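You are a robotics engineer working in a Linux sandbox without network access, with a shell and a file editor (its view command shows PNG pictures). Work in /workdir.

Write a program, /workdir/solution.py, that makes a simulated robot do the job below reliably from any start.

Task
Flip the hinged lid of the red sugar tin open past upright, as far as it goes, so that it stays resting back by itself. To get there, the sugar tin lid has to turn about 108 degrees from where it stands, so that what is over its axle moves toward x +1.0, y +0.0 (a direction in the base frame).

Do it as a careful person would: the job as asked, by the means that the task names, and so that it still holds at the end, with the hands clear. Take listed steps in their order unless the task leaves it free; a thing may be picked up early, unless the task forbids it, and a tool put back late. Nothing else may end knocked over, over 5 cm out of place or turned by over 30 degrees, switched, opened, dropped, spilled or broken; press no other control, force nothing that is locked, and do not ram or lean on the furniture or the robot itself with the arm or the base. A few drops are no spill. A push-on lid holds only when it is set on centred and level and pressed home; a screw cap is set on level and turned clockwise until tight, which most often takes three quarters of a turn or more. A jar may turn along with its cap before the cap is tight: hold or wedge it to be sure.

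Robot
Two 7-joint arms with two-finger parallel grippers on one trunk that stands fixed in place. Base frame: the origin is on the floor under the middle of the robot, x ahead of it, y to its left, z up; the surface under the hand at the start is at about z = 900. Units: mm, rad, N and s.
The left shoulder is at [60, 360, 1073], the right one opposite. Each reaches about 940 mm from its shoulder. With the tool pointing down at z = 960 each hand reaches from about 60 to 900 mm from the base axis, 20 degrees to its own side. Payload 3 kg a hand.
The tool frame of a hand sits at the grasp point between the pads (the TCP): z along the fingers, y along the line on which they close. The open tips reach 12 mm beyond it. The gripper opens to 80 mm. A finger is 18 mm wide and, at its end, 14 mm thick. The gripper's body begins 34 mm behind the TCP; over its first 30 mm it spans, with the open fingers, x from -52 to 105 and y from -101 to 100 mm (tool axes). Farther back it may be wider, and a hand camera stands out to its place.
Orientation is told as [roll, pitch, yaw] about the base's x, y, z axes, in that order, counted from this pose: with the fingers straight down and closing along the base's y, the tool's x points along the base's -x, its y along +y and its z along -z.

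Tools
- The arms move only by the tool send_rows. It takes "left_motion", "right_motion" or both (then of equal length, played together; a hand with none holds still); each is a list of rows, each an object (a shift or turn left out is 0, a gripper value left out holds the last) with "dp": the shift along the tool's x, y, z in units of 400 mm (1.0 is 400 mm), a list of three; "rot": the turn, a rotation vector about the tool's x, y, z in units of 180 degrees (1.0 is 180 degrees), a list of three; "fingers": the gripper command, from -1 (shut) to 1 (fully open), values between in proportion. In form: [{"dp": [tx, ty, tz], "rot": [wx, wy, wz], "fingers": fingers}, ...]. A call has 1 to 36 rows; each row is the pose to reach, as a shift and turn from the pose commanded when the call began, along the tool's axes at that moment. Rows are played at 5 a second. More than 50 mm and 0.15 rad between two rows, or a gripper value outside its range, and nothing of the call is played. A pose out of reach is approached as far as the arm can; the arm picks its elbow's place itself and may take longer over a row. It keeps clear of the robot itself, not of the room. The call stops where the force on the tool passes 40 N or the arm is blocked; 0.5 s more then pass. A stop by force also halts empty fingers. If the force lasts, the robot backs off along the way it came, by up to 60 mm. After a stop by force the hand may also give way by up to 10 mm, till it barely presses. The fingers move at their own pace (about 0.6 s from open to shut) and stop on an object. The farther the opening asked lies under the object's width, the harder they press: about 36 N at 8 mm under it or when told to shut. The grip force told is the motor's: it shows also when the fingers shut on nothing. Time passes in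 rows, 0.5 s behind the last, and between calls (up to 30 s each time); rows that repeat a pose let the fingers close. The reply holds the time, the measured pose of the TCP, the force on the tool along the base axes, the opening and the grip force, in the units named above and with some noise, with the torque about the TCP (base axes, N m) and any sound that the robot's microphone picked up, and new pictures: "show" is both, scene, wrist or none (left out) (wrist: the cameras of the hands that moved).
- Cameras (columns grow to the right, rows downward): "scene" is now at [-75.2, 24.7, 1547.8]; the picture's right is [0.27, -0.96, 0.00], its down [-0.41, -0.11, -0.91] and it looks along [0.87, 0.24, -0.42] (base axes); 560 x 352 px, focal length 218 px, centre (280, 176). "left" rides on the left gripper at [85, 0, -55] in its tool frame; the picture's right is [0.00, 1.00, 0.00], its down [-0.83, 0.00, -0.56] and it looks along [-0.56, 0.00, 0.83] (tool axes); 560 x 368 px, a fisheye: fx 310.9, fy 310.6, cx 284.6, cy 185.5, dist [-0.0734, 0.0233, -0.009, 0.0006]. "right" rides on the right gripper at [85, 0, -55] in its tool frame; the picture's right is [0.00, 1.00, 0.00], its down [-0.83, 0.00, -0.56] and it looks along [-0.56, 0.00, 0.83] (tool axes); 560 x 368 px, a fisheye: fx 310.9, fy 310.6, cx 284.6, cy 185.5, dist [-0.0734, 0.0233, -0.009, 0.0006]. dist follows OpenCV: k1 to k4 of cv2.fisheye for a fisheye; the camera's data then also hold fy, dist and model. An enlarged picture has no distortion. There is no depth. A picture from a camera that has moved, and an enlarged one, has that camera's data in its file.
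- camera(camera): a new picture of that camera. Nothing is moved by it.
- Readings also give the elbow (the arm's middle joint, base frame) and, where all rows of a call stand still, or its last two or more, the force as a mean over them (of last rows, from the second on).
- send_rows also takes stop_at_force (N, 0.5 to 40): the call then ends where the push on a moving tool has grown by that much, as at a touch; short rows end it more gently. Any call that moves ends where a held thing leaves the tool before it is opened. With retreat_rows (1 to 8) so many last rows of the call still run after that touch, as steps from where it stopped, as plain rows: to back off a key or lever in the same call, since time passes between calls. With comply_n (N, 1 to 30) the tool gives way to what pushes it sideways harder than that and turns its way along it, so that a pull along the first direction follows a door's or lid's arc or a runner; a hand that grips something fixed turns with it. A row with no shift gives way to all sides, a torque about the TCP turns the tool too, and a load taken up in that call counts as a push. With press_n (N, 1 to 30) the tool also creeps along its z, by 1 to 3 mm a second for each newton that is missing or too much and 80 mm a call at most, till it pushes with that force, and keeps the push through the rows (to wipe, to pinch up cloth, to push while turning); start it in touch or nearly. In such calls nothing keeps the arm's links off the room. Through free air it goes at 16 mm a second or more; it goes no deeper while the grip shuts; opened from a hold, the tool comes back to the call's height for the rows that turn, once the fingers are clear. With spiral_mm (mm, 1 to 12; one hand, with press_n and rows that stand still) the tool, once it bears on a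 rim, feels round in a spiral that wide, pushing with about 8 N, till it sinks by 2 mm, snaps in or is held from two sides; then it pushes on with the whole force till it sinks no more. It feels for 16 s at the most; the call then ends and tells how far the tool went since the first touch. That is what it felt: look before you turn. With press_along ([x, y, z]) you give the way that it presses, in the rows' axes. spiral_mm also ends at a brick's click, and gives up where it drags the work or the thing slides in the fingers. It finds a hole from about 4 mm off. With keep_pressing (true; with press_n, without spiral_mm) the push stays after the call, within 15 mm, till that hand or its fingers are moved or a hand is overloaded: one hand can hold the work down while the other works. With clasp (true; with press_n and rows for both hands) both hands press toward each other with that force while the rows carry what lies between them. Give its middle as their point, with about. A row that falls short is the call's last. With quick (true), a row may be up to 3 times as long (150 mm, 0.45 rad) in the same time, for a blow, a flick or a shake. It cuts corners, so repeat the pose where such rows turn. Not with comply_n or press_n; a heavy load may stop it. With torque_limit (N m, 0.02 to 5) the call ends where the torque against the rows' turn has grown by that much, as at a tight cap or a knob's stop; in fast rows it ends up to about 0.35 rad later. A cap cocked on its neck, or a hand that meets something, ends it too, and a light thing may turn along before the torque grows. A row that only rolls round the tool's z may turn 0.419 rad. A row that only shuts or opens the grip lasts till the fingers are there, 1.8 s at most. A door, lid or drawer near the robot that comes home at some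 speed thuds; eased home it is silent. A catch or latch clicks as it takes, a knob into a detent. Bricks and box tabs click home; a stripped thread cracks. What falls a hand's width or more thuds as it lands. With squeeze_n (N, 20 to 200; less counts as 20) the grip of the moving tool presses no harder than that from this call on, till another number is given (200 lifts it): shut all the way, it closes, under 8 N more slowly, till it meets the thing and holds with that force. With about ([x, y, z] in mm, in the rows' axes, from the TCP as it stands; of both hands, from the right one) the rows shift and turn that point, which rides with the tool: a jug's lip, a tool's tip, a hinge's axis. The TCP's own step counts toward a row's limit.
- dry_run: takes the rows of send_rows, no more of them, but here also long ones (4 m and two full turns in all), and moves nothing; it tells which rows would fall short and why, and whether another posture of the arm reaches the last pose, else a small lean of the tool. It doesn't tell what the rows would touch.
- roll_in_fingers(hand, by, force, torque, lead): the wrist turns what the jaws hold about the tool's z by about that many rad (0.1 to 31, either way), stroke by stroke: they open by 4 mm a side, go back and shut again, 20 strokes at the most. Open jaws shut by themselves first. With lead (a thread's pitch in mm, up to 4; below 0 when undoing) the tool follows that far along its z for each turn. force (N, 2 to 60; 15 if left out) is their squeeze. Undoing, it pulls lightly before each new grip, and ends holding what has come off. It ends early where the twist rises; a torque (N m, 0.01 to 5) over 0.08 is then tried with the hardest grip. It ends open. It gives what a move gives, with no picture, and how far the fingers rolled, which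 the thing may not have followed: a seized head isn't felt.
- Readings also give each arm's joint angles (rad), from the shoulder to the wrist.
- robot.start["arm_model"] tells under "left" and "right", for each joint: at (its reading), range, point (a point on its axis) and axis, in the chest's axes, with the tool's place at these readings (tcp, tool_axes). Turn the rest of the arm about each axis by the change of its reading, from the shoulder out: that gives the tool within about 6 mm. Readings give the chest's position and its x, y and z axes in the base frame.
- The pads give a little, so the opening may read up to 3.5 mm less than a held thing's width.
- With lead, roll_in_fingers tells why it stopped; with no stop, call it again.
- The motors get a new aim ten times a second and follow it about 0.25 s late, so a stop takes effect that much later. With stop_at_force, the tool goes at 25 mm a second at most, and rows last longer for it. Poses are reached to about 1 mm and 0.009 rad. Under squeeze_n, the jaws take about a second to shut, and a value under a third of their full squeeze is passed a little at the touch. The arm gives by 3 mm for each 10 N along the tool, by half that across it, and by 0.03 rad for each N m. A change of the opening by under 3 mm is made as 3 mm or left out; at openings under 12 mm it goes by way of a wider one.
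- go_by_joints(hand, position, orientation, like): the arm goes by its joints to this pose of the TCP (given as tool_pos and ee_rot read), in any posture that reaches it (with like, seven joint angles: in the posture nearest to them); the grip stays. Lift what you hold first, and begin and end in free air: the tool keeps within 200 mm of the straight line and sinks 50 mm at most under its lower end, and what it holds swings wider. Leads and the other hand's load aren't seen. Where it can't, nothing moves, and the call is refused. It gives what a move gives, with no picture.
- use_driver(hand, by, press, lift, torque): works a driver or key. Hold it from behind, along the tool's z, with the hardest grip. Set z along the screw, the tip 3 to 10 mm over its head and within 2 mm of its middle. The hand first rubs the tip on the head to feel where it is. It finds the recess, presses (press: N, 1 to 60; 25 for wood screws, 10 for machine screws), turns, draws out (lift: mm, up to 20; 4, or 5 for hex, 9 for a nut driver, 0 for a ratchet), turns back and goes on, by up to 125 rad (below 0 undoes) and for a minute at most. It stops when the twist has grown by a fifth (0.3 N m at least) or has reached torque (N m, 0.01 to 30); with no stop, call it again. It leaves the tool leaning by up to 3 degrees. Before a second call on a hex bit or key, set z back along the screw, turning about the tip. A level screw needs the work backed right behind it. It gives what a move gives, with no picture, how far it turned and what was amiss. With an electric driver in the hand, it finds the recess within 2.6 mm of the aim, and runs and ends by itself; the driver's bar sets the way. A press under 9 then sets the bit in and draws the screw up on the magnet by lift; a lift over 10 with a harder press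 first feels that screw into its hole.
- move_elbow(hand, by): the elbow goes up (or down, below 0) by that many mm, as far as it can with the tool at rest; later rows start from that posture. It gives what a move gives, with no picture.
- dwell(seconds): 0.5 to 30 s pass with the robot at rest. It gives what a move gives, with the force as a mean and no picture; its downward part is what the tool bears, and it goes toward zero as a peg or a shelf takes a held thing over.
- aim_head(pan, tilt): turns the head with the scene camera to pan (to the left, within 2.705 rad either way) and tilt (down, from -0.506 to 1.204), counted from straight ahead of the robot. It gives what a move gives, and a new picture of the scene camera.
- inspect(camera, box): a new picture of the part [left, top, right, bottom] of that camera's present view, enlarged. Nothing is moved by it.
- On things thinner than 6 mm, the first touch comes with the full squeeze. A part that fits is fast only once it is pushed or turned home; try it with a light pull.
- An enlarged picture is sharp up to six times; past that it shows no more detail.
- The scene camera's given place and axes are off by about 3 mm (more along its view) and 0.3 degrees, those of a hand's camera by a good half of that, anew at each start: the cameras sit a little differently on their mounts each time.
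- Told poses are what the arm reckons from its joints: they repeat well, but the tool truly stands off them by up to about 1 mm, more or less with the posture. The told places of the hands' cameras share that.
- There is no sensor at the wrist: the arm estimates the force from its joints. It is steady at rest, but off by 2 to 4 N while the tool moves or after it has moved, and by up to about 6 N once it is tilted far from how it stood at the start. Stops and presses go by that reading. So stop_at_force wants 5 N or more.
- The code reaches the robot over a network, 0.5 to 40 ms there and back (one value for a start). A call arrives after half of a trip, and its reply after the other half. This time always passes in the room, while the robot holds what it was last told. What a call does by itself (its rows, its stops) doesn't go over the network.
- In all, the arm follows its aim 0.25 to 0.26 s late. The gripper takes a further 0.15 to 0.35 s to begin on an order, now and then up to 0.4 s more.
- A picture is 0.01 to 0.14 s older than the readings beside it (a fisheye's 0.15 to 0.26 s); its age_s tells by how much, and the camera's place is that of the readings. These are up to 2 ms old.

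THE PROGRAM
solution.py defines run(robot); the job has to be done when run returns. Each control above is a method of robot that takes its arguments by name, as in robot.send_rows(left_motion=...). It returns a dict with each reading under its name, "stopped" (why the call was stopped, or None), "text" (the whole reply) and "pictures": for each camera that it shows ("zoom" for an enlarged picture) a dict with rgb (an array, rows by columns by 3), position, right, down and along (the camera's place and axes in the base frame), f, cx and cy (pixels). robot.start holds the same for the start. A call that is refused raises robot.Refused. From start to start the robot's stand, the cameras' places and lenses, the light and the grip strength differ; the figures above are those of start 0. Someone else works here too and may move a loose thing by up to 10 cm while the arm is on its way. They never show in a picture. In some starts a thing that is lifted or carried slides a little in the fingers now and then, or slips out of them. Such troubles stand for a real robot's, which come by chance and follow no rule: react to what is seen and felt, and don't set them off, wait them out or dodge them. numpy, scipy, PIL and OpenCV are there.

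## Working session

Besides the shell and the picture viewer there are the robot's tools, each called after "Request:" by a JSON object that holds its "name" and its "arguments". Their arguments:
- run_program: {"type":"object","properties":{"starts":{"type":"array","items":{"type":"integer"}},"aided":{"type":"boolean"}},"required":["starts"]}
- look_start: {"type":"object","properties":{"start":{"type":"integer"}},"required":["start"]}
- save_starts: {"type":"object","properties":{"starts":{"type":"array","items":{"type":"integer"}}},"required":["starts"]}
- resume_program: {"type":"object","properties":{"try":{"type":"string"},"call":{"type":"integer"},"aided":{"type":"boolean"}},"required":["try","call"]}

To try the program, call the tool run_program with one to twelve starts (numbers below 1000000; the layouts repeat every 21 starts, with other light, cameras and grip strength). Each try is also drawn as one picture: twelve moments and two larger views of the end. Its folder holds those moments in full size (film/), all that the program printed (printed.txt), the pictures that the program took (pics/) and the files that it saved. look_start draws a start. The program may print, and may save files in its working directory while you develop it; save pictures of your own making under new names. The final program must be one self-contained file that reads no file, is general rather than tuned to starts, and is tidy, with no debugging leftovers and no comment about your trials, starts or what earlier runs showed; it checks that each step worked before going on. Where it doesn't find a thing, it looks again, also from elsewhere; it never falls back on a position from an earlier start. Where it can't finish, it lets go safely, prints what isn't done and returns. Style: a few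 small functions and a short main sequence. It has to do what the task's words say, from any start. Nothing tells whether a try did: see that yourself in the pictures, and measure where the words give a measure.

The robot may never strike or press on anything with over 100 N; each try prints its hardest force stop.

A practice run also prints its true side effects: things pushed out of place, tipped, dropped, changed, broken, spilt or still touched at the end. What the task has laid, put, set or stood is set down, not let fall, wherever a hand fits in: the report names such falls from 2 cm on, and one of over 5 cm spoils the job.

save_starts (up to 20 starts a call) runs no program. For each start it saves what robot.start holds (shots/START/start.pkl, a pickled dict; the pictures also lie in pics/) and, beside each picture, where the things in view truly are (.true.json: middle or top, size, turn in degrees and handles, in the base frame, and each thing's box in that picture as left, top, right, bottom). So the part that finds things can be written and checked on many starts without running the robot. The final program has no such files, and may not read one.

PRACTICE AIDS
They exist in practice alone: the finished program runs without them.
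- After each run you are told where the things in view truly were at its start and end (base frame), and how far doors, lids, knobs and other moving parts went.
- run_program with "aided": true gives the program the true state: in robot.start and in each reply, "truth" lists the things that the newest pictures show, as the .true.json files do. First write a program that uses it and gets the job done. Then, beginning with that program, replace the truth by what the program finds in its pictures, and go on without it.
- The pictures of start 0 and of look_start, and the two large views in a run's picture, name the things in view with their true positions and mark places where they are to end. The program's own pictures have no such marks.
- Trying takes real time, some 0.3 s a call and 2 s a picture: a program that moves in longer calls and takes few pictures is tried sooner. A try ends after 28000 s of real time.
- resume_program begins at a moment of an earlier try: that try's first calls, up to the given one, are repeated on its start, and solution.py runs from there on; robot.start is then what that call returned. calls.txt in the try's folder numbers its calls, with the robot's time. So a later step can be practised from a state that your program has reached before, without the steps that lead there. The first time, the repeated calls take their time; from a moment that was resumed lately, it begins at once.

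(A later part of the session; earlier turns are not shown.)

View /workdir/pics/m0.png

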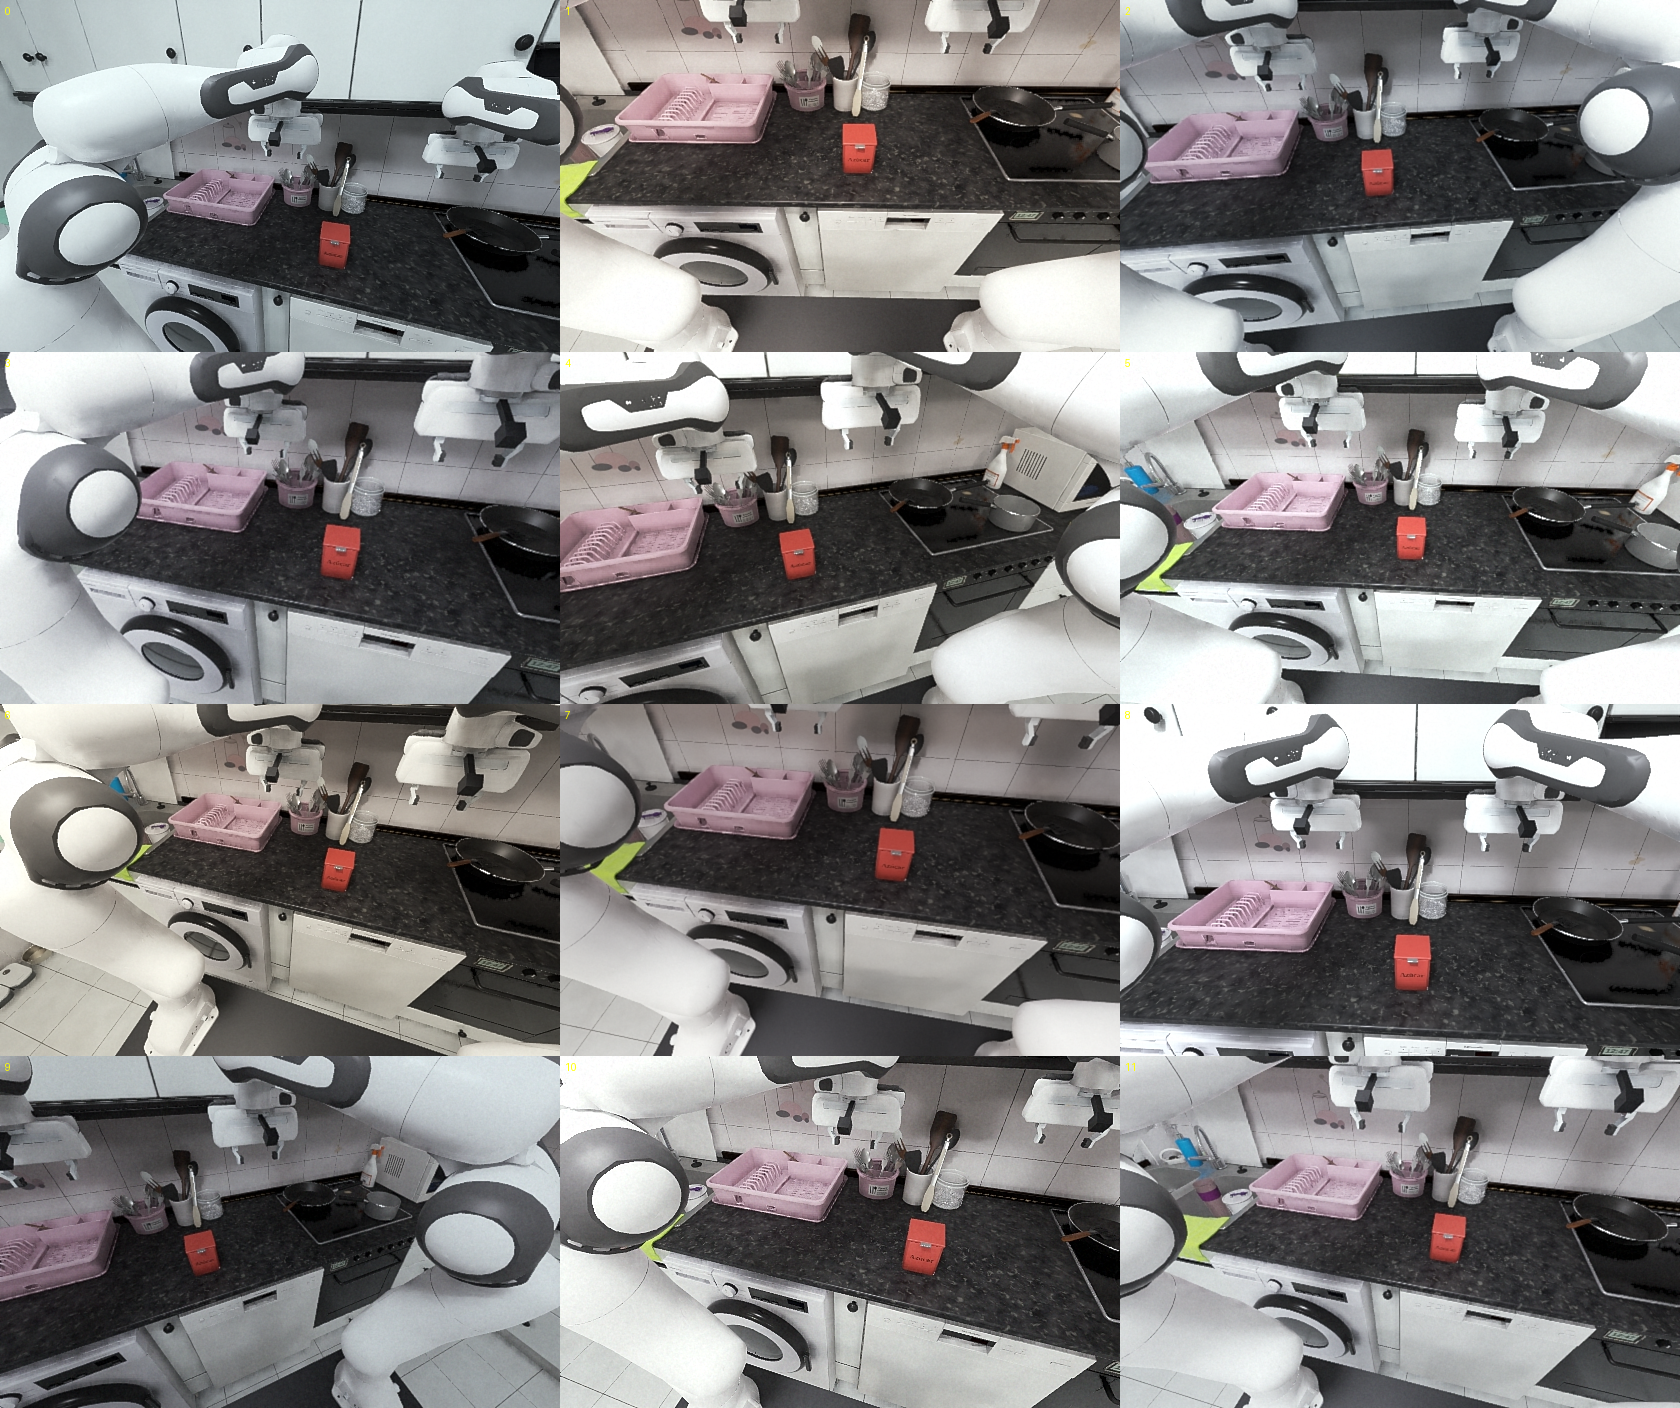

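View /workdir/pics/m1.png

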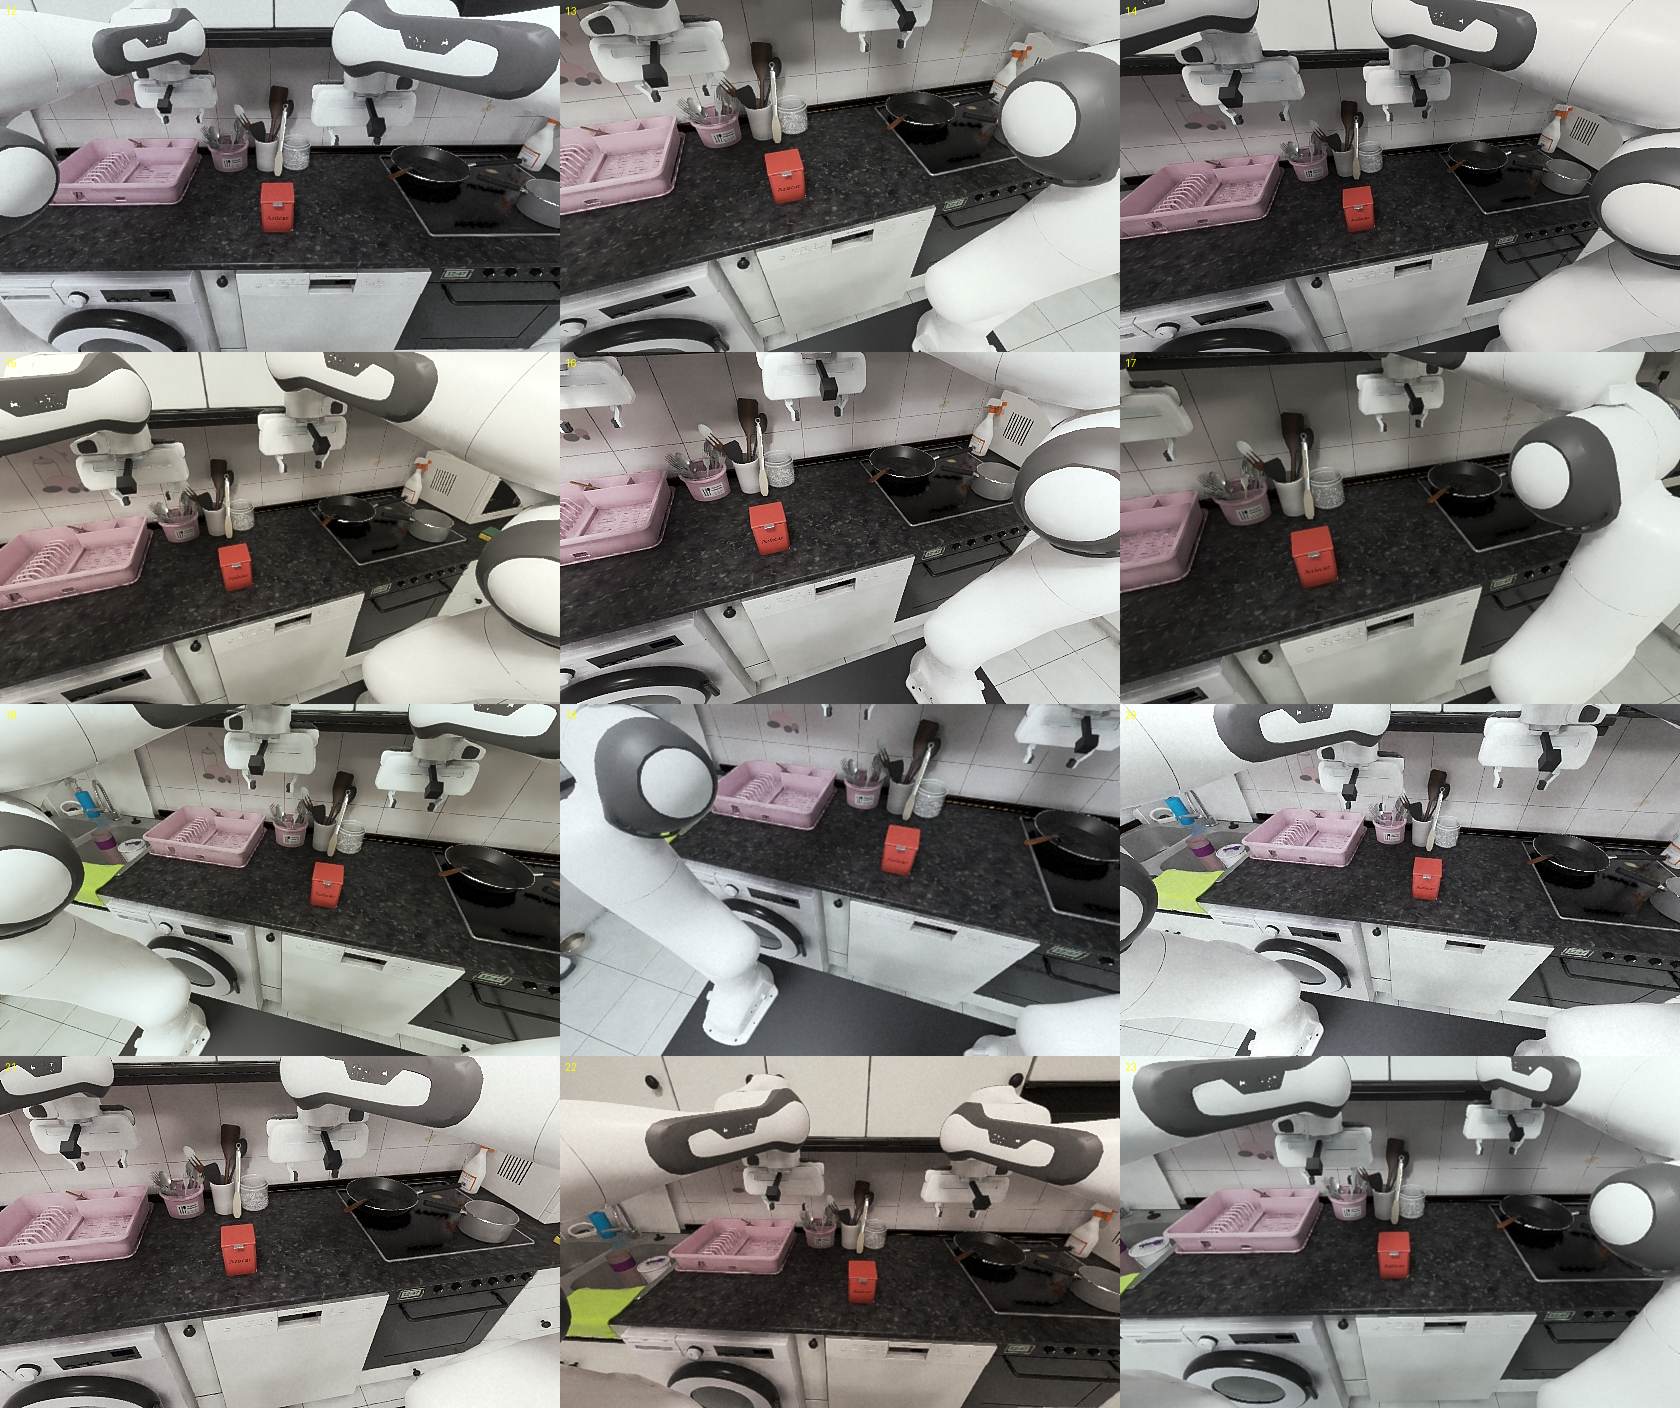

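```bash
cd /workdir; cat > lib.py <<'E'
import numpy as np, cv2
from scipy.spatial.transform import Rotation as Rot
DOWN = np.diag([-1., 1., -1.])
def pose(st, hand):
    return np.array(st[hand+'_tool_pos'], float), Rot.from_euler('xyz', st[hand+'_ee_rot']).as_matrix() @ DOWN
def ori(pitch=0, yaw=0, roll=0):
    return Rot.from_euler('z', yaw, degrees=True).as_matrix() @ Rot.from_euler('y', -pitch, degrees=True).as_matrix() @ DOWN @ Rot.from_euler('z', roll, degrees=True).as_matrix()
class Arm:
    def __init__(s, robot, hand, st):
        s.r, s.h = robot, hand
        s.p, s.R = pose(st, hand); s.st = st
    def rows(s, way, step=40, turn=0.12, fingers=None):
        out = []; p0, R0 = s.p, s.R
        for p, R in way:
            p = np.array(p, float)
            rv = Rot.from_matrix(R0.T @ R).as_rotvec()
            n = int(max(1, np.ceil(np.linalg.norm(p-p0)/step), np.ceil(np.linalg.norm(rv)/turn)))
            for k in range(1, n+1):
                out.append((p0+(p-p0)*k/n, R0 @ Rot.from_rotvec(rv*k/n).as_matrix()))
            p0, R0 = p, R
        return out
    def enc(s, ps, fingers=None):
        rows = []
        for p, R in ps:
            row = dict(dp=(s.R.T @ (p-s.p)/400).tolist(), rot=(Rot.from_matrix(s.R.T @ R).as_rotvec()/np.pi).tolist())
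            if fingers is not None: row['fingers'] = fingers
            rows.append(row)
        return rows
    def go(s, way, step=40, turn=0.12, fingers=None, **kw):
        ps = s.rows(way, step, turn)
        for i in range(0, len(ps), 36):
            part = ps[i:i+36]
            st = s.r.send_rows(**{s.h+'_motion': s.enc(part, fingers)}, **kw)
            s.st = st
            if st['stopped']:
                s.p, s.R = pose(st, s.h); print('STOP', st['text']); return st
            s.p, s.R = part[-1]
        return st
E
cat > ex1.py <<'E'
def run(robot):
    st = robot.start
    A = Arm(robot, 'right', st)
    r = robot.aim_head(pan=0.0, tilt=0.65)
    robot.inspect(camera='scene', box=[240,130,340,210])
    for p, R in [([560,0,1130], ori(0)), ([560,0,1070], ori(0)), ([480,0,1100], ori(20)), ([480,0,1050], ori(25)), ([520,-100,1120], ori(0,60)), ([590,-110,1060], ori(15,90))]:
        st = A.go([(p,R)], show='both')
        print(st['text'])
    robot.inspect(camera='right', box=[100,0,460,240])
E
cat lib.py ex1.py > solution.py
```

```text
(no output)
```

Request:
{"name": "run_program", "arguments": {"starts": [0], "aided": true}}

```text
start 0: the program ran to its end; ended at 11 s after 9 calls; force stops 0; side effects: none; picture: runs/003_start0/film.png
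truly, at the start (base frame, mm): sugar tin lid middle [599.0, 0.0, 1025.0], turned to -0.0 degrees (shut 0.0, open 110.0); sugar tin middle [600.0, 0.0, 960.0], turned -90.0 degrees
truly, at the end (base frame, mm): sugar tin lid middle [599.0, 0.0, 1025.0], turned to -0.0 degrees (shut 0.0, open 110.0); sugar tin middle [600.0, 0.0, 960.0], turned -90.0 degrees; tongs arm middle [926.0, -11.0, 996.0], turned to 0.2 degrees (shut 0.0, open 18.0); kitchen tongs middle [954.0, -18.0, 1020.0], turned 167.0 degrees; nylon scraper middle [941.0, 60.0, 1011.0], turned 73.0 degrees; wooden fork middle [952.0, 76.0, 1029.0], turned 88.0 degrees; salt jar middle [988.0, -83.0, 959.0], turned -90.0 degrees; utensil crock middle [965.0, 43.0, 970.0], turned -90.0 degrees; nylon serving spoon middle [990.0, 7.0, 1044.0], turned -53.0 degrees; plastic cooking spoon middle [975.0, 88.0, 1047.0], turned 101.0 degrees; wooden spatula middle [1014.0, 20.0, 1067.0], turned -27.0 degrees
truly, parts that move: sugar tin lid turns from 0 (shut) to 110 (open) degrees: -0 at the start, -0 to -0 on the way, -0 at the end; tongs arm turns from 0 (shut) to 18 (open) degrees: 0.2 at the start, 0.2 to 0.2 on the way, 0.2 at the end; dishwasher auto button slides from 0 (shut) to 2 (open) mm: -0 at the start, -0 to -0 on the way, -0 at the end; dishwasher eco button slides from 0 (shut) to 2 (open) mm: -0 at the start, -0 to -0 on the way, -0 at the end; dishwasher intensive button slides from 0 (shut) to 2 (open) mm: -0 at the start, -0 to -0 on the way, -0 at the end; dishwasher power button slides from 0 (shut) to 2 (open) mm: -0 at the start, -0 to -0 on the way, -0 at the end; dishwasher quick button slides from 0 (shut) to 2 (open) mm: -0 at the start, -0 to -0 on the way, -0 at the end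; dishwasher delay button slides from 0 (shut) to 2 (open) mm: -0 at the start, -0 to -0 on the way, -0 at the end
t axes: [[1.0, -0.0001, -0.0003], [0.0001, 1.0, 0.0], [0.0003, 0.0, 1.0]]
head pan, tilt: [0.002, 0.648]
time: 6.7
left_tool_pos: [516.1, 173.6, 1337.7]
left_ee_rot: [0.0, 0.0, 0.0]
left_wrist_force: [-1.9, -0.6, -0.3]
left_ft_torque: [0.08, -0.26, -0.08]
left_width: 80.1
left_finger_force: 0.1
left_joint angles: [0.288, -0.129, 0.089, 1.525, 0.012, 1.745, 0.379]
left_elbow: [97.0, 341.1, 1396.9]
right_tool_pos: [480.2, 0.1, 1050.2]
right_ee_rot: [-0.002, -0.436, -0.003]
right_wrist_force: [-0.3, -1.9, 1.5]
right_ft_torque: [0.19, -0.18, 0.24]
right_width: 80.1
right_finger_force: 0.0
right_joint angles: [0.415, -0.084, 0.337, 2.32, -0.468, 0.632, 1.103]
right_elbow: [96.2, -313.9, 1393.9]
right joints allow a turn about the tool's z of: [0.873, -4.712]
chest position: [-0.0, -0.0, 1072.9]
chest axes: [[1.0, 0.0, 0.0001], [0.0, 1.0, 0.0], [-0.0001, 0.0, 1.0]]
head pan, tilt: [0.002, 0.648]
time: 9.3
left_tool_pos: [516.3, 173.8, 1337.7]
left_ee_rot: [0.0, 0.0, 0.0]
left_wrist_force: [-0.3, -1.1, -0.1]
left_ft_torque: [0.14, -0.18, 0.18]
left_width: 80.1
left_finger_force: 0.0
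left_joint angles: [0.288, -0.129, 0.089, 1.525, 0.012, 1.745, 0.379]
left_elbow: [97.0, 341.1, 1396.9]
right_tool_pos: [519.9, -99.9, 1120.0]
right_ee_rot: [0.0, 0.002, 1.047]
right_wrist_force: [-0.8, -1.3, 0.3]
right_ft_torque: [0.16, -0.23, 0.16]
right_width: 80.1
right_finger_force: 0.1
right_joint angles: [0.436, -0.091, 0.075, 2.047, 0.005, 1.187, -0.538]
right_elbow: [106.1, -332.0, 1395.0]
right joints allow a turn about the tool's z of: [2.618, -3.142]
chest position: [0.2, 0.1, 1072.9]
chest axes: [[1.0, 0.0, -0.0001], [0.0, 1.0, -0.0001], [0.0001, 0.0001, 1.0]]
head pan, tilt: [0.002, 0.648]
time: 10.9
left_tool_pos: [516.0, 173.8, 1337.7]
left_ee_rot: [0.0, 0.0, 0.0]
left_wrist_force: [-1.0, 0.2, -0.3]
left_ft_torque: [0.02, -0.17, 0.07]
left_width: 80.1
left_finger_force: 0.1
left_joint angles: [0.288, -0.131, 0.089, 1.525, 0.012, 1.745, 0.379]
left_elbow: [97.0, 341.1, 1396.9]
right_tool_pos: [589.9, -110.3, 1059.9]
right_ee_rot: [0.0, -0.26, 1.569]
right_wrist_force: [-1.3, -1.0, 0.2]
right_ft_torque: [0.13, -0.22, 0.04]
right_width: 80.1
right_finger_force: 0.0
right_joint angles: [0.379, 0.077, 0.003, 2.033, 0.297, 0.953, -1.351]
right_elbow: [159.1, -319.9, 1382.2]
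right joints allow a turn about the tool's z of: [3.316, -2.269]
chest position: [-0.1, -0.0, 1072.9]
chest axes: [[1.0, 0.0, 0.0001], [0.0, 1.0, 0.0], [-0.0001, 0.0, 1.0]]
head pan, tilt: [0.002, 0.648]
```

```bash
cd /workdir; ls runs/003_start0 runs/003_start0/pics; cat runs/003_start0/calls.txt | cut -c1-200; cat > mont.py <<'E'
import sys
from PIL import Image, ImageDraw
def mont(files,out,cols=3,w=560,h=368):
    M=Image.new('RGB',(w*cols,h*((len(files)+cols-1)//cols)))
    for j,f in enumerate(files):
        im=Image.open(f).convert('RGB'); im.thumbnail((w,h)); ImageDraw.Draw(im).text((5,5),f[-28:],fill=(255,255,0))
        M.paste(im,(w*(j%cols),h*(j//cols)))
    M.save(out)
if __name__=='__main__': mont(sys.argv[3:],sys.argv[1],int(sys.argv[2]))
E
python3 mont.py pics/a.png 3 runs/003_start0/pics/00[1-9]*right.png runs/003_start0/pics/*zoom*.png runs/003_start0/pics/*8*scene.png
```

```text
runs/003_start0:
calls.txt
film
film.png
pics
printed.txt
solution.py

runs/003_start0/pics:
000_left.json
000_left.png
000_right.json
000_right.png
000_scene.json
000_scene.png
001_scene.json
001_scene.png
002_zoom.json
002_zoom.png
003_right.json
003_right.png
003_scene.json
003_scene.png
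004_right.json
004_right.png
004_scene.json
004_scene.png
005_right.json
005_right.png
005_scene.json
005_scene.png
006_right.json
006_right.png
006_scene.json
006_scene.png
007_right.json
007_right.png
007_scene.json
007_scene.png
008_right.json
008_right.png
008_scene.json
008_scene.png
009_zoom.json
009_zoom.png
1 1.2 s aim_head
2 1.3 s inspect
3 3.6 s send_rows
4 4.6 s send_rows
5 5.7 s send_rows
6 6.7 s send_rows
7 9.3 s send_rows
8 10.9 s send_rows
9 11.0 s inspect
```

View /workdir/pics/a.png

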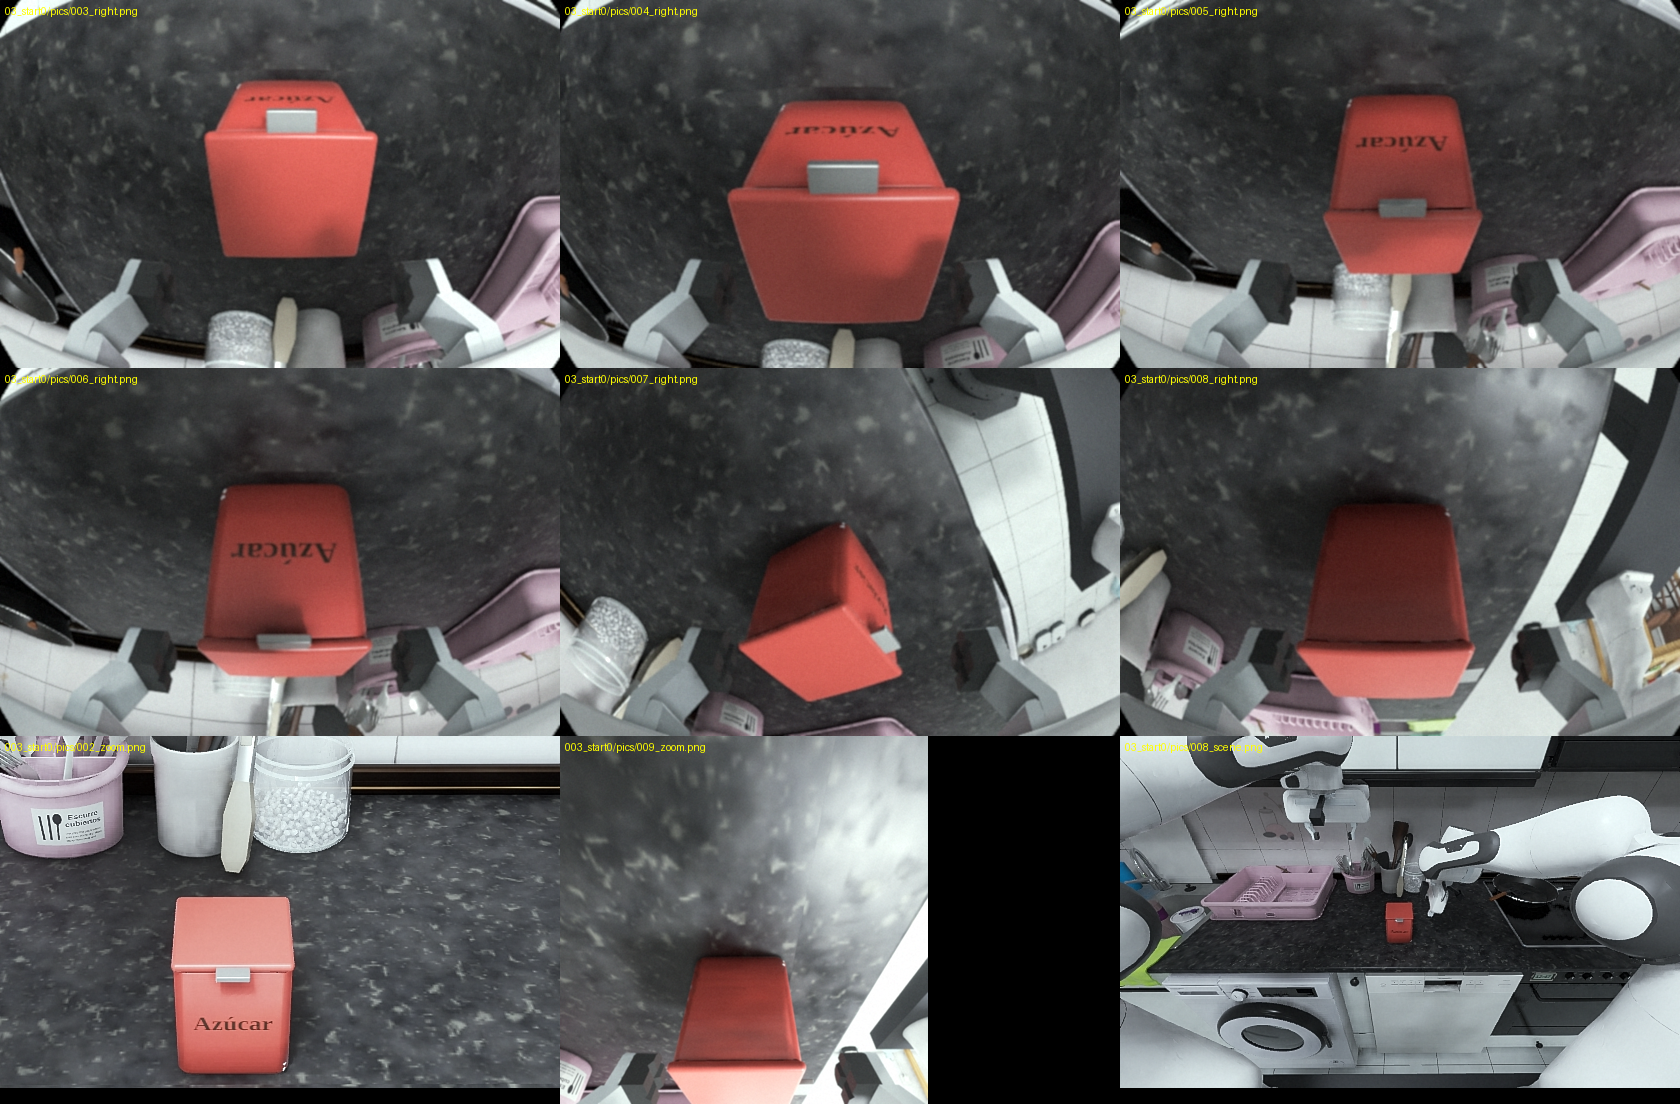

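```bash
cd /workdir; cat > geo.py <<'E'
import numpy as np, json, cv2
from PIL import Image
def load(f):
    c=json.load(open(f+'.json'))
    for k in ('position','right','down','along'): c[k]=np.array(c[k])
    c['rgb']=np.array(Image.open(f+'.png').convert('RGB')); return c
def project(c,P):
    d=np.atleast_2d(P)-c['position']; x,y,z=d@c['right'],d@c['down'],d@c['along']
    if c.get('model')=='fisheye':
        r=np.hypot(x,y)+1e-9; t=np.arctan2(r,z); k=c['dist']
        s=t*(1+k[0]*t**2+k[1]*t**4+k[2]*t**6+k[3]*t**8)/r
    else: s=1/z
    return np.c_[c['cx']+c['f']*x*s,c['cy']+c.get('fy',c['f'])*y*s]
def ray(c,u,v):
    a=np.array([(u-c['cx'])/c['f'],(v-c['cy'])/c.get('fy',c['f'])])
    if c.get('model')=='fisheye':
        a=cv2.fisheye.undistortPoints(a.reshape(1,1,2),np.eye(3),np.array(c['dist'])).ravel()
    d=a[0]*c['right']+a[1]*c['down']+c['along']; return d/np.linalg.norm(d)
def tri(obs):
    A=np.zeros((3,3));b=np.zeros(3)
    for c,u,v in obs:
        d=ray(c,u,v);M=np.eye(3)-np.outer(d,d);A+=M;b+=M@c['position']
    return np.linalg.solve(A,b)
def boxedges(lo,hi):
    E=[]
    import itertools
    for ax in range(3):
        o=[i for i in range(3) if i!=ax]
        for s in itertools.product((0,1),repeat=2):
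            p=np.array(lo,float);q=p.copy();q[ax]=hi[ax]
            for i,k in zip(o,s):
                p[i]=q[i]=(lo,hi)[k][i]
            E.append(np.linspace(p,q,20))
    return E
def overlay(c,edges,S=3,box=None):
    im=cv2.resize(c['rgb'],None,fx=S,fy=S,interpolation=cv2.INTER_CUBIC)
    for e in edges:
        uv=project(c,e)*S-0.5
        cv2.polylines(im,[np.round(uv*16).astype(np.int32)],False,(0,255,255),1,cv2.LINE_AA,4)
    if box is not None: im=im[box[1]*S:box[3]*S,box[0]*S:box[2]*S]
    return im
E
cat > t1.py <<'E'
from geo import *
E=boxedges([550,-50,900],[650,50,1020])+boxedges([548,-52,1021],[652,52,1029])+boxedges([535,-14,1022],[548,14,1028])
ims=[]
for n,b in [(3,(160,60,420,330)),(4,(155,70,415,340)),(6,(160,80,420,350)),(7,(140,98,400,368))]:
    ims.append(overlay(load(f'runs/003_start0/pics/00{n}_right'),E,3,b))
Image.fromarray(np.vstack([np.hstack(ims[:2]),np.hstack(ims[2:])])).save('pics/a.png')
E
python3 t1.py
```

```text
(no output)
```

View /workdir/pics/a.png

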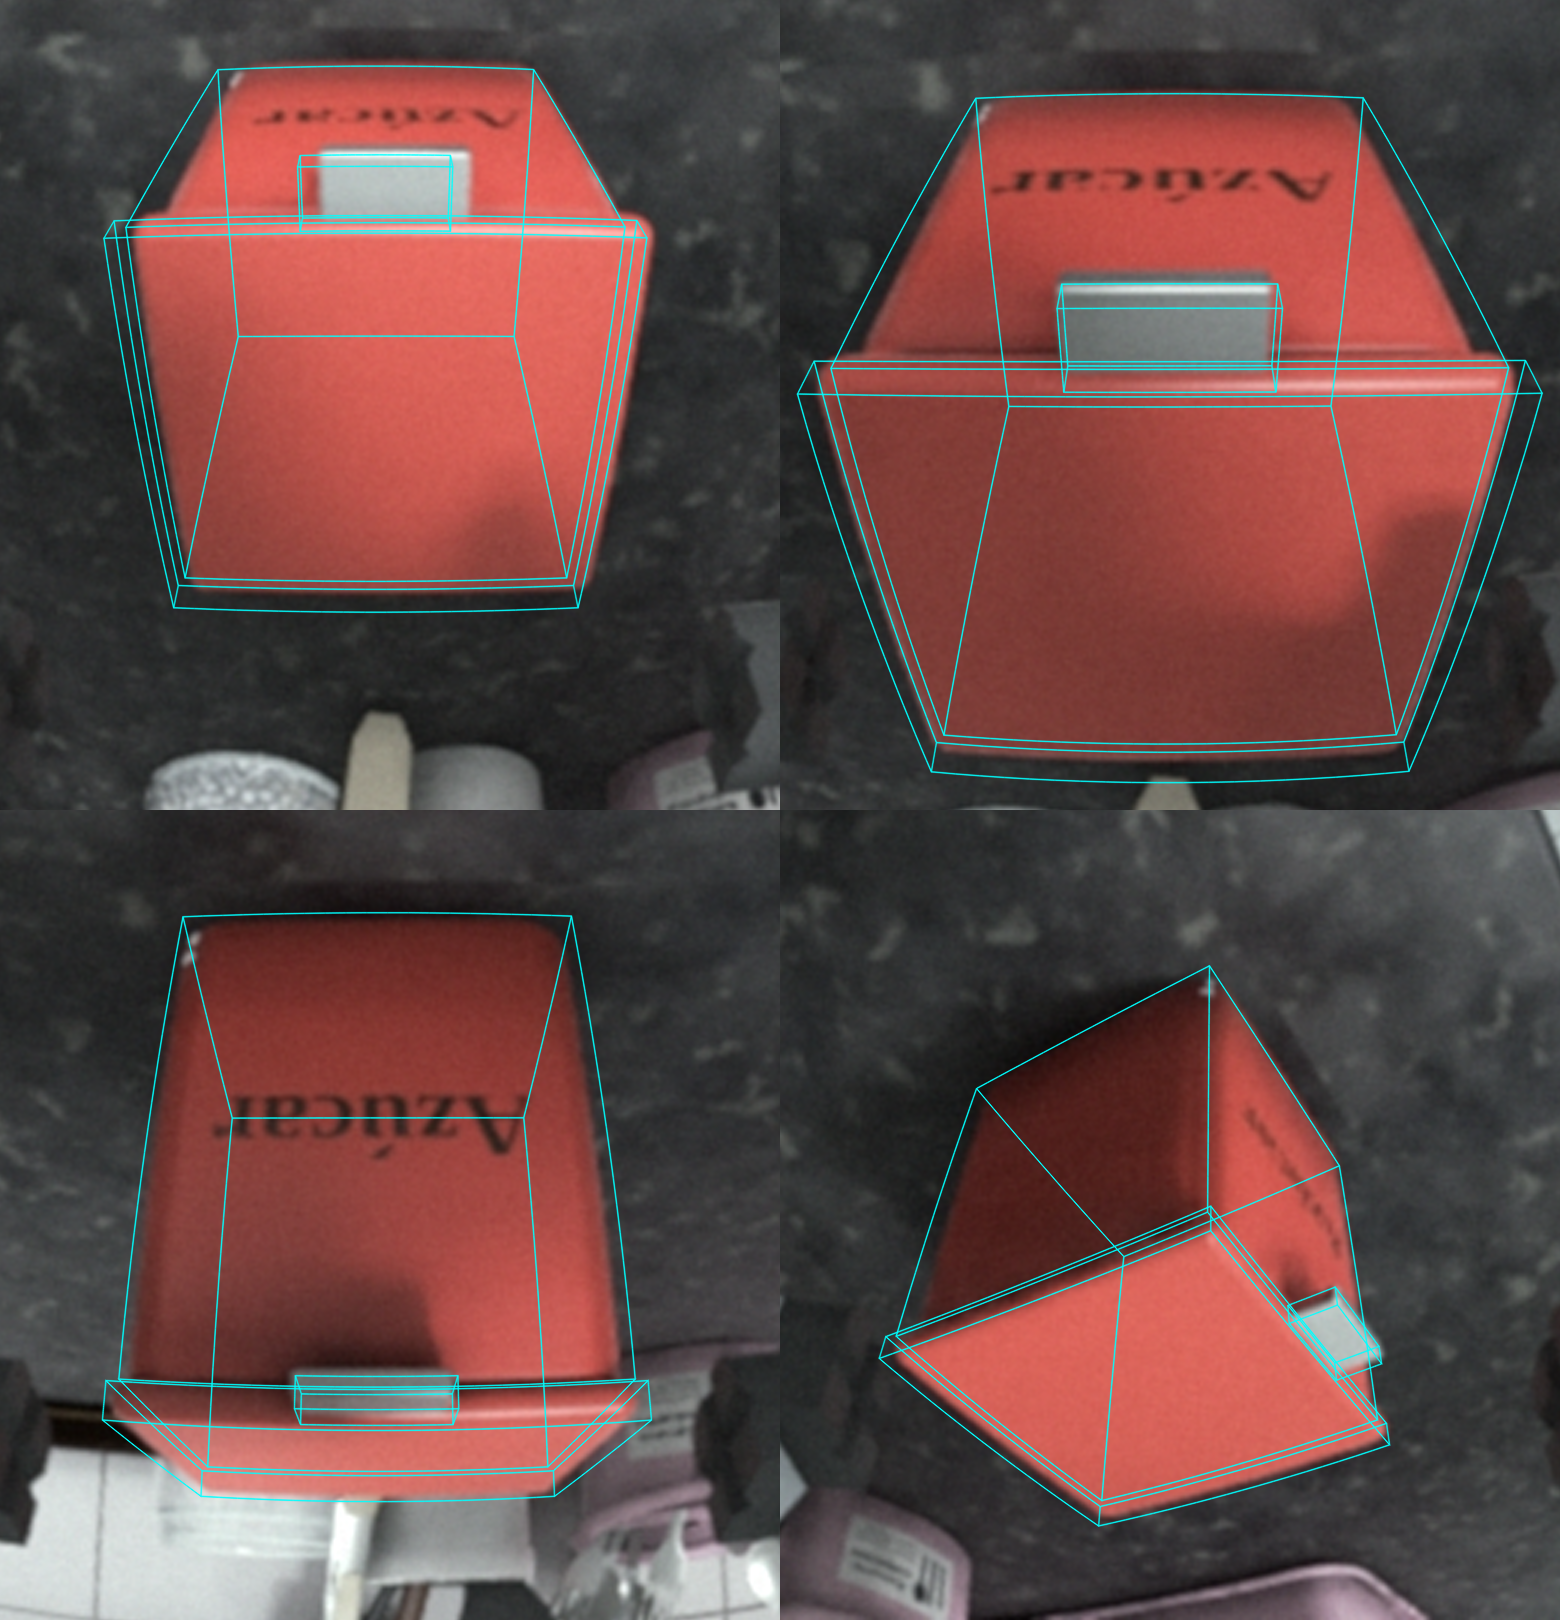

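```bash
cd /workdir; cat > ex2.py <<'E'
def tr(st):
    T={t['name']:t for t in st.get('truth',[])} if isinstance(st.get('truth'),list) else {t['name']:t for t in st['truth']['things']}
    return T
def rep(tag, st):
    T=tr(st); l=T.get('sugar tin lid',{}); b=T.get('sugar tin',{})
    print(tag, 'lid',l.get('now'), l.get('pivot'), 'tin', b.get('centre'), b.get('yaw'), b.get('tilt'), 'F', st['right_wrist_force'], st['right_tool_pos'], st['stopped'], [x for x in st['text'].split('\n') if 'sound' in x or 'hear' in x])
def run(robot):
    st = robot.start
    A = Arm(robot, 'right', st)
    robot.aim_head(pan=0.0, tilt=0.65)
    piv = np.array(tr(st)['sugar tin lid']['pivot'])
    def at(th, r, h, a):
        t=np.radians(th); R=ori(a)
        c = piv + r*np.array([-np.cos(t),0,np.sin(t)]) + h*np.array([np.sin(t),0,np.cos(t)])
        return c - R@np.array([-9,0,12.]), R
    st=A.go([at(0,150,60,40)], fingers=-1)
    st=A.go([at(0,130,-14,60)]); robot.dwell(seconds=0.5); rep('pre',robot.camera(camera='right'))
    st=A.go([at(0,105,-14,60)], step=8); robot.dwell(seconds=0.5); rep('under',robot.camera(camera='right'))
    th0=0
    for th in (5,15,30,45):
        st=A.go([at(t,105-t*0.1,-2,60-t*0.25) for t in np.linspace(th0,th,5)], step=5, show='both'); th0=th
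        rep(th,st)
    # let it down to see whether it holds by itself
    st=A.go([at(t,105-t*0.1,-2,60-t*0.25) for t in np.linspace(45,30,5)], step=5, show='both'); rep('back30',st); th0=30
    for th in (60,75,85,90,95,100,105):
        st=A.go([at(t,105-t*0.1,-2,60-t*0.25) for t in np.linspace(th0,th,5)], step=5, show='both'); th0=th
        rep(th,st)
    print(st['text'])
    st=A.go([at(60,130,-2,20)], show='both'); rep('away',st)
    robot.dwell(seconds=1); rep('end',robot.camera(camera='right'))
E
cat lib.py ex2.py > solution.py
```

```text
(no output)
```

Request:
{"name": "run_program", "arguments": {"starts": [0], "aided": true}}

```text
start 0: the program crashed; ended at 7 s after 5 calls; force stops 0; side effects: none; picture: runs/004_start0/film.png
truly, at the start (base frame, mm): sugar tin lid middle [599.0, 0.0, 1025.0], turned to -0.0 degrees (shut 0.0, open 110.0); sugar tin middle [600.0, 0.0, 960.0], turned -90.0 degrees
truly, at the end (base frame, mm): sugar tin lid middle [599.0, 0.0, 1025.0], turned to -0.0 degrees (shut 0.0, open 110.0); sugar tin middle [600.0, 0.0, 960.0], turned -90.0 degrees; tongs arm middle [926.0, -11.0, 996.0], turned to 0.2 degrees (shut 0.0, open 18.0); kitchen tongs middle [954.0, -18.0, 1020.0], turned 167.0 degrees; nylon scraper middle [941.0, 60.0, 1011.0], turned 73.0 degrees
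truly, parts that move: sugar tin lid turns from 0 (shut) to 110 (open) degrees: -0 at the start, -0 to -0 on the way, -0 at the end; tongs arm turns from 0 (shut) to 18 (open) degrees: 0.2 at the start, 0.2 to 0.2 on the way, 0.2 at the end
Traceback (most recent call last):
  File "solution.py", line 55, in run
    st=A.go([at(0,130,-14,60)]); robot.dwell(seconds=0.5); rep('pre',robot.camera(camera='right'))
                                                           ~~~^^^^^^^^^^^^^^^^^^^^^^^^^^^^^^^^^^^^
  File "solution.py", line 44, in rep
    print(tag, 'lid',l.get('now'), l.get('pivot'), 'tin', b.get('centre'), b.get('yaw'), b.get('tilt'), 'F', st['right_wrist_force'], st['right_tool_pos'], st['stopped'], [x for x in st['text'].split('\n') if 'sound' in x or 'hear' in x])
                                                                                                             ~~^^^^^^^^^^^^^^^^^^^^^
KeyError: 'right_wrist_force'
```

```bash
cd /workdir; sed -i "s/st\['right_wrist_force'\], st\['right_tool_pos'\], st\['stopped'\]/st.get('right_wrist_force'), st.get('right_tool_pos'), st.get('stopped')/" ex2.py; cat lib.py ex2.py > solution.py
```

```text
(no output)
```

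Request:
{"name": "run_program", "arguments": {"starts": [0], "aided": true}}

```text
start 0: the program ran to its end; ended at 37 s after 23 calls; force stops 0; side effects: none; picture: runs/005_start0/film.png
truly, at the start (base frame, mm): sugar tin lid middle [599.0, 0.0, 1025.0], turned to -0.0 degrees (shut 0.0, open 110.0); sugar tin middle [600.0, 0.0, 960.0], turned -90.0 degrees
truly, at the end (base frame, mm): sugar tin lid middle [601.0, 0.0, 1025.0], turned to -0.0 degrees (shut 0.0, open 110.0); sugar tin middle [602.0, 0.0, 960.0], turned -90.0 degrees; tongs arm middle [926.0, -11.0, 996.0], turned to 0.2 degrees (shut 0.0, open 18.0); nylon scraper middle [941.0, 60.0, 1011.0], turned 73.0 degrees; kitchen tongs middle [954.0, -18.0, 1020.0], turned 167.0 degrees; wooden fork middle [952.0, 76.0, 1029.0], turned 88.0 degrees; plastic cooking spoon middle [975.0, 88.0, 1047.0], turned 101.0 degrees; utensil crock middle [965.0, 43.0, 970.0], turned -90.0 degrees; nylon serving spoon middle [990.0, 7.0, 1044.0], turned -53.0 degrees; fork middle [931.0, 207.0, 982.0], turned 117.0 degrees; fork middle [974.0, 152.0, 999.0], turned -83.0 degrees
truly, parts that move: sugar tin lid turns from 0 (shut) to 110 (open) degrees: -0 at the start, -0 to -0 on the way, -0 at the end; tongs arm turns from 0 (shut) to 18 (open) degrees: 0.2 at the start, 0.2 to 0.2 on the way, 0.2 at the end; tongs lock ring slides from 0 (shut) to 6 (open) mm: 0 at the start, 0 to 0 on the way, 0 at the end
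] tin [600.0, 0.0, 960.0] -90.0 0 F None None None []
under lid -0.0 [651.0, 0.0, 1022.0] tin [600.0, 0.0, 960.0] -90.0 0 F None None None []
5 lid 0.0 [660.0, 0.0, 1022.0] tin [605.0, 0.0, 964.0] -90.0 4 F [1.0, -3.2, 0.0] [532.2, 0.2, 1028.0] None []
15 lid -0.0 [653.0, 0.0, 1022.0] tin [602.0, 0.0, 960.0] -90.0 0 F [0.8, -1.8, 2.2] [535.0, -0.0, 1046.6] None []
30 lid -0.0 [653.0, 0.0, 1022.0] tin [602.0, 0.0, 960.0] -90.0 0 F [-1.5, -2.6, 0.9] [546.8, 0.4, 1071.8] None []
45 lid -0.0 [653.0, 0.0, 1022.0] tin [602.0, 0.0, 960.0] -90.0 0 F [0.5, -1.5, 1.8] [563.2, -0.5, 1092.9] None []
back30 lid -0.0 [653.0, 0.0, 1022.0] tin [602.0, 0.0, 960.0] -90.0 0 F [0.5, -2.9, 1.7] [546.9, 0.2, 1071.8] None []
60 lid -0.0 [653.0, 0.0, 1022.0] tin [602.0, 0.0, 960.0] -90.0 0 F [0.4, -1.5, 1.0] [585.2, 0.0, 1109.6] None []
75 lid -0.0 [653.0, 0.0, 1022.0] tin [602.0, 0.0, 960.0] -90.0 0 F [0.1, -2.1, 2.0] [608.7, -0.2, 1118.7] None []
85 lid -0.0 [653.0, 0.0, 1022.0] tin [602.0, 0.0, 960.0] -90.0 0 F [-0.8, -2.2, 0.5] [625.9, -0.0, 1121.8] None []
90 lid -0.0 [653.0, 0.0, 1022.0] tin [602.0, 0.0, 960.0] -90.0 0 F [1.6, -2.7, 1.6] [634.1, 0.4, 1122.3] None []
95 lid -0.0 [653.0, 0.0, 1022.0] tin [602.0, 0.0, 960.0] -90.0 0 F [-0.4, -1.3, 1.1] [642.8, -0.0, 1121.7] None []
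100 lid -0.0 [653.0, 0.0, 1022.0] tin [602.0, 0.0, 960.0] -90.0 0 F [1.2, -1.4, 2.5] [650.9, 0.0, 1121.0] None []
105 lid -0.0 [653.0, 0.0, 1022.0] tin [602.0, 0.0, 960.0] -90.0 0 F [-0.7, -2.4, 0.6] [659.6, 0.1, 1118.4] None []
time: 34.6
left_tool_pos: [516.2, 173.7, 1337.7]
left_ee_rot: [0.0, 0.0, 0.0]
left_wrist_force: [0.3, -1.1, 0.5]
left_ft_torque: [0.26, -0.15, 0.19]
left_width: 80.1
left_finger_force: 0.1
left_joint angles: [0.288, -0.129, 0.089, 1.525, 0.012, 1.745, 0.379]
left_elbow: [97.0, 341.1, 1396.9]
right_tool_pos: [659.6, 0.1, 1118.4]
right_ee_rot: [-0.002, -0.588, 0.003]
right_wrist_force: [-0.7, -2.4, 0.6]
right_ft_torque: [0.13, -0.12, 0.18]
right_width: 0.0
right_finger_force: 25.8
right_joint angles: [-1.649, -0.363, 2.14, 1.855, -0.03, 0.583, 0.618]
right_elbow: [140.9, -212.1, 1353.0]
right joints allow a turn about the tool's z of: [2.094, -4.538]
chest position: [0.1, -0.0, 1072.9]
chest axes: [[1.0, 0.0, 0.0], [0.0, 1.0, 0.0], [0.0, 0.0, 1.0]]
head pan, tilt: [0.002, 0.648]
away lid -0.0 [653.0, 0.0, 1022.0] tin [602.0, 0.0, 960.0] -90.0 0 F [0.2, -0.9, 1.3] [571.5, 0.3, 1141.9] None []
end lid -0.0 [653.0, 0.0, 1022.0] tin [602.0, 0.0, 960.0] -90.0 0 F None None None []
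```

```bash
cd /workdir; ls runs/005_start0/pics/*.png | head -12; python3 mont.py pics/a.png 2 $(ls runs/005_start0/pics/*right.png | sed -n 2,5p); cat runs/005_start0/calls.txt | head -12
```

```text
runs/005_start0/pics/000_left.png
runs/005_start0/pics/000_right.png
runs/005_start0/pics/000_scene.png
runs/005_start0/pics/001_scene.png
runs/005_start0/pics/006_right.png
runs/005_start0/pics/009_right.png
runs/005_start0/pics/010_right.png
runs/005_start0/pics/010_scene.png
runs/005_start0/pics/011_right.png
runs/005_start0/pics/011_scene.png
runs/005_start0/pics/012_right.png
runs/005_start0/pics/012_scene.png
1 1.2 s aim_head
2 4.5 s send_rows
3 7.3 s send_rows
4 8.3 s dwell
5 8.4 s camera
6 9.7 s send_rows
7 10.8 s dwell
8 10.8 s camera
9 12.7 s send_rows
10 14.3 s send_rows
11 16.6 s send_rows
12 19.0 s send_rows
```

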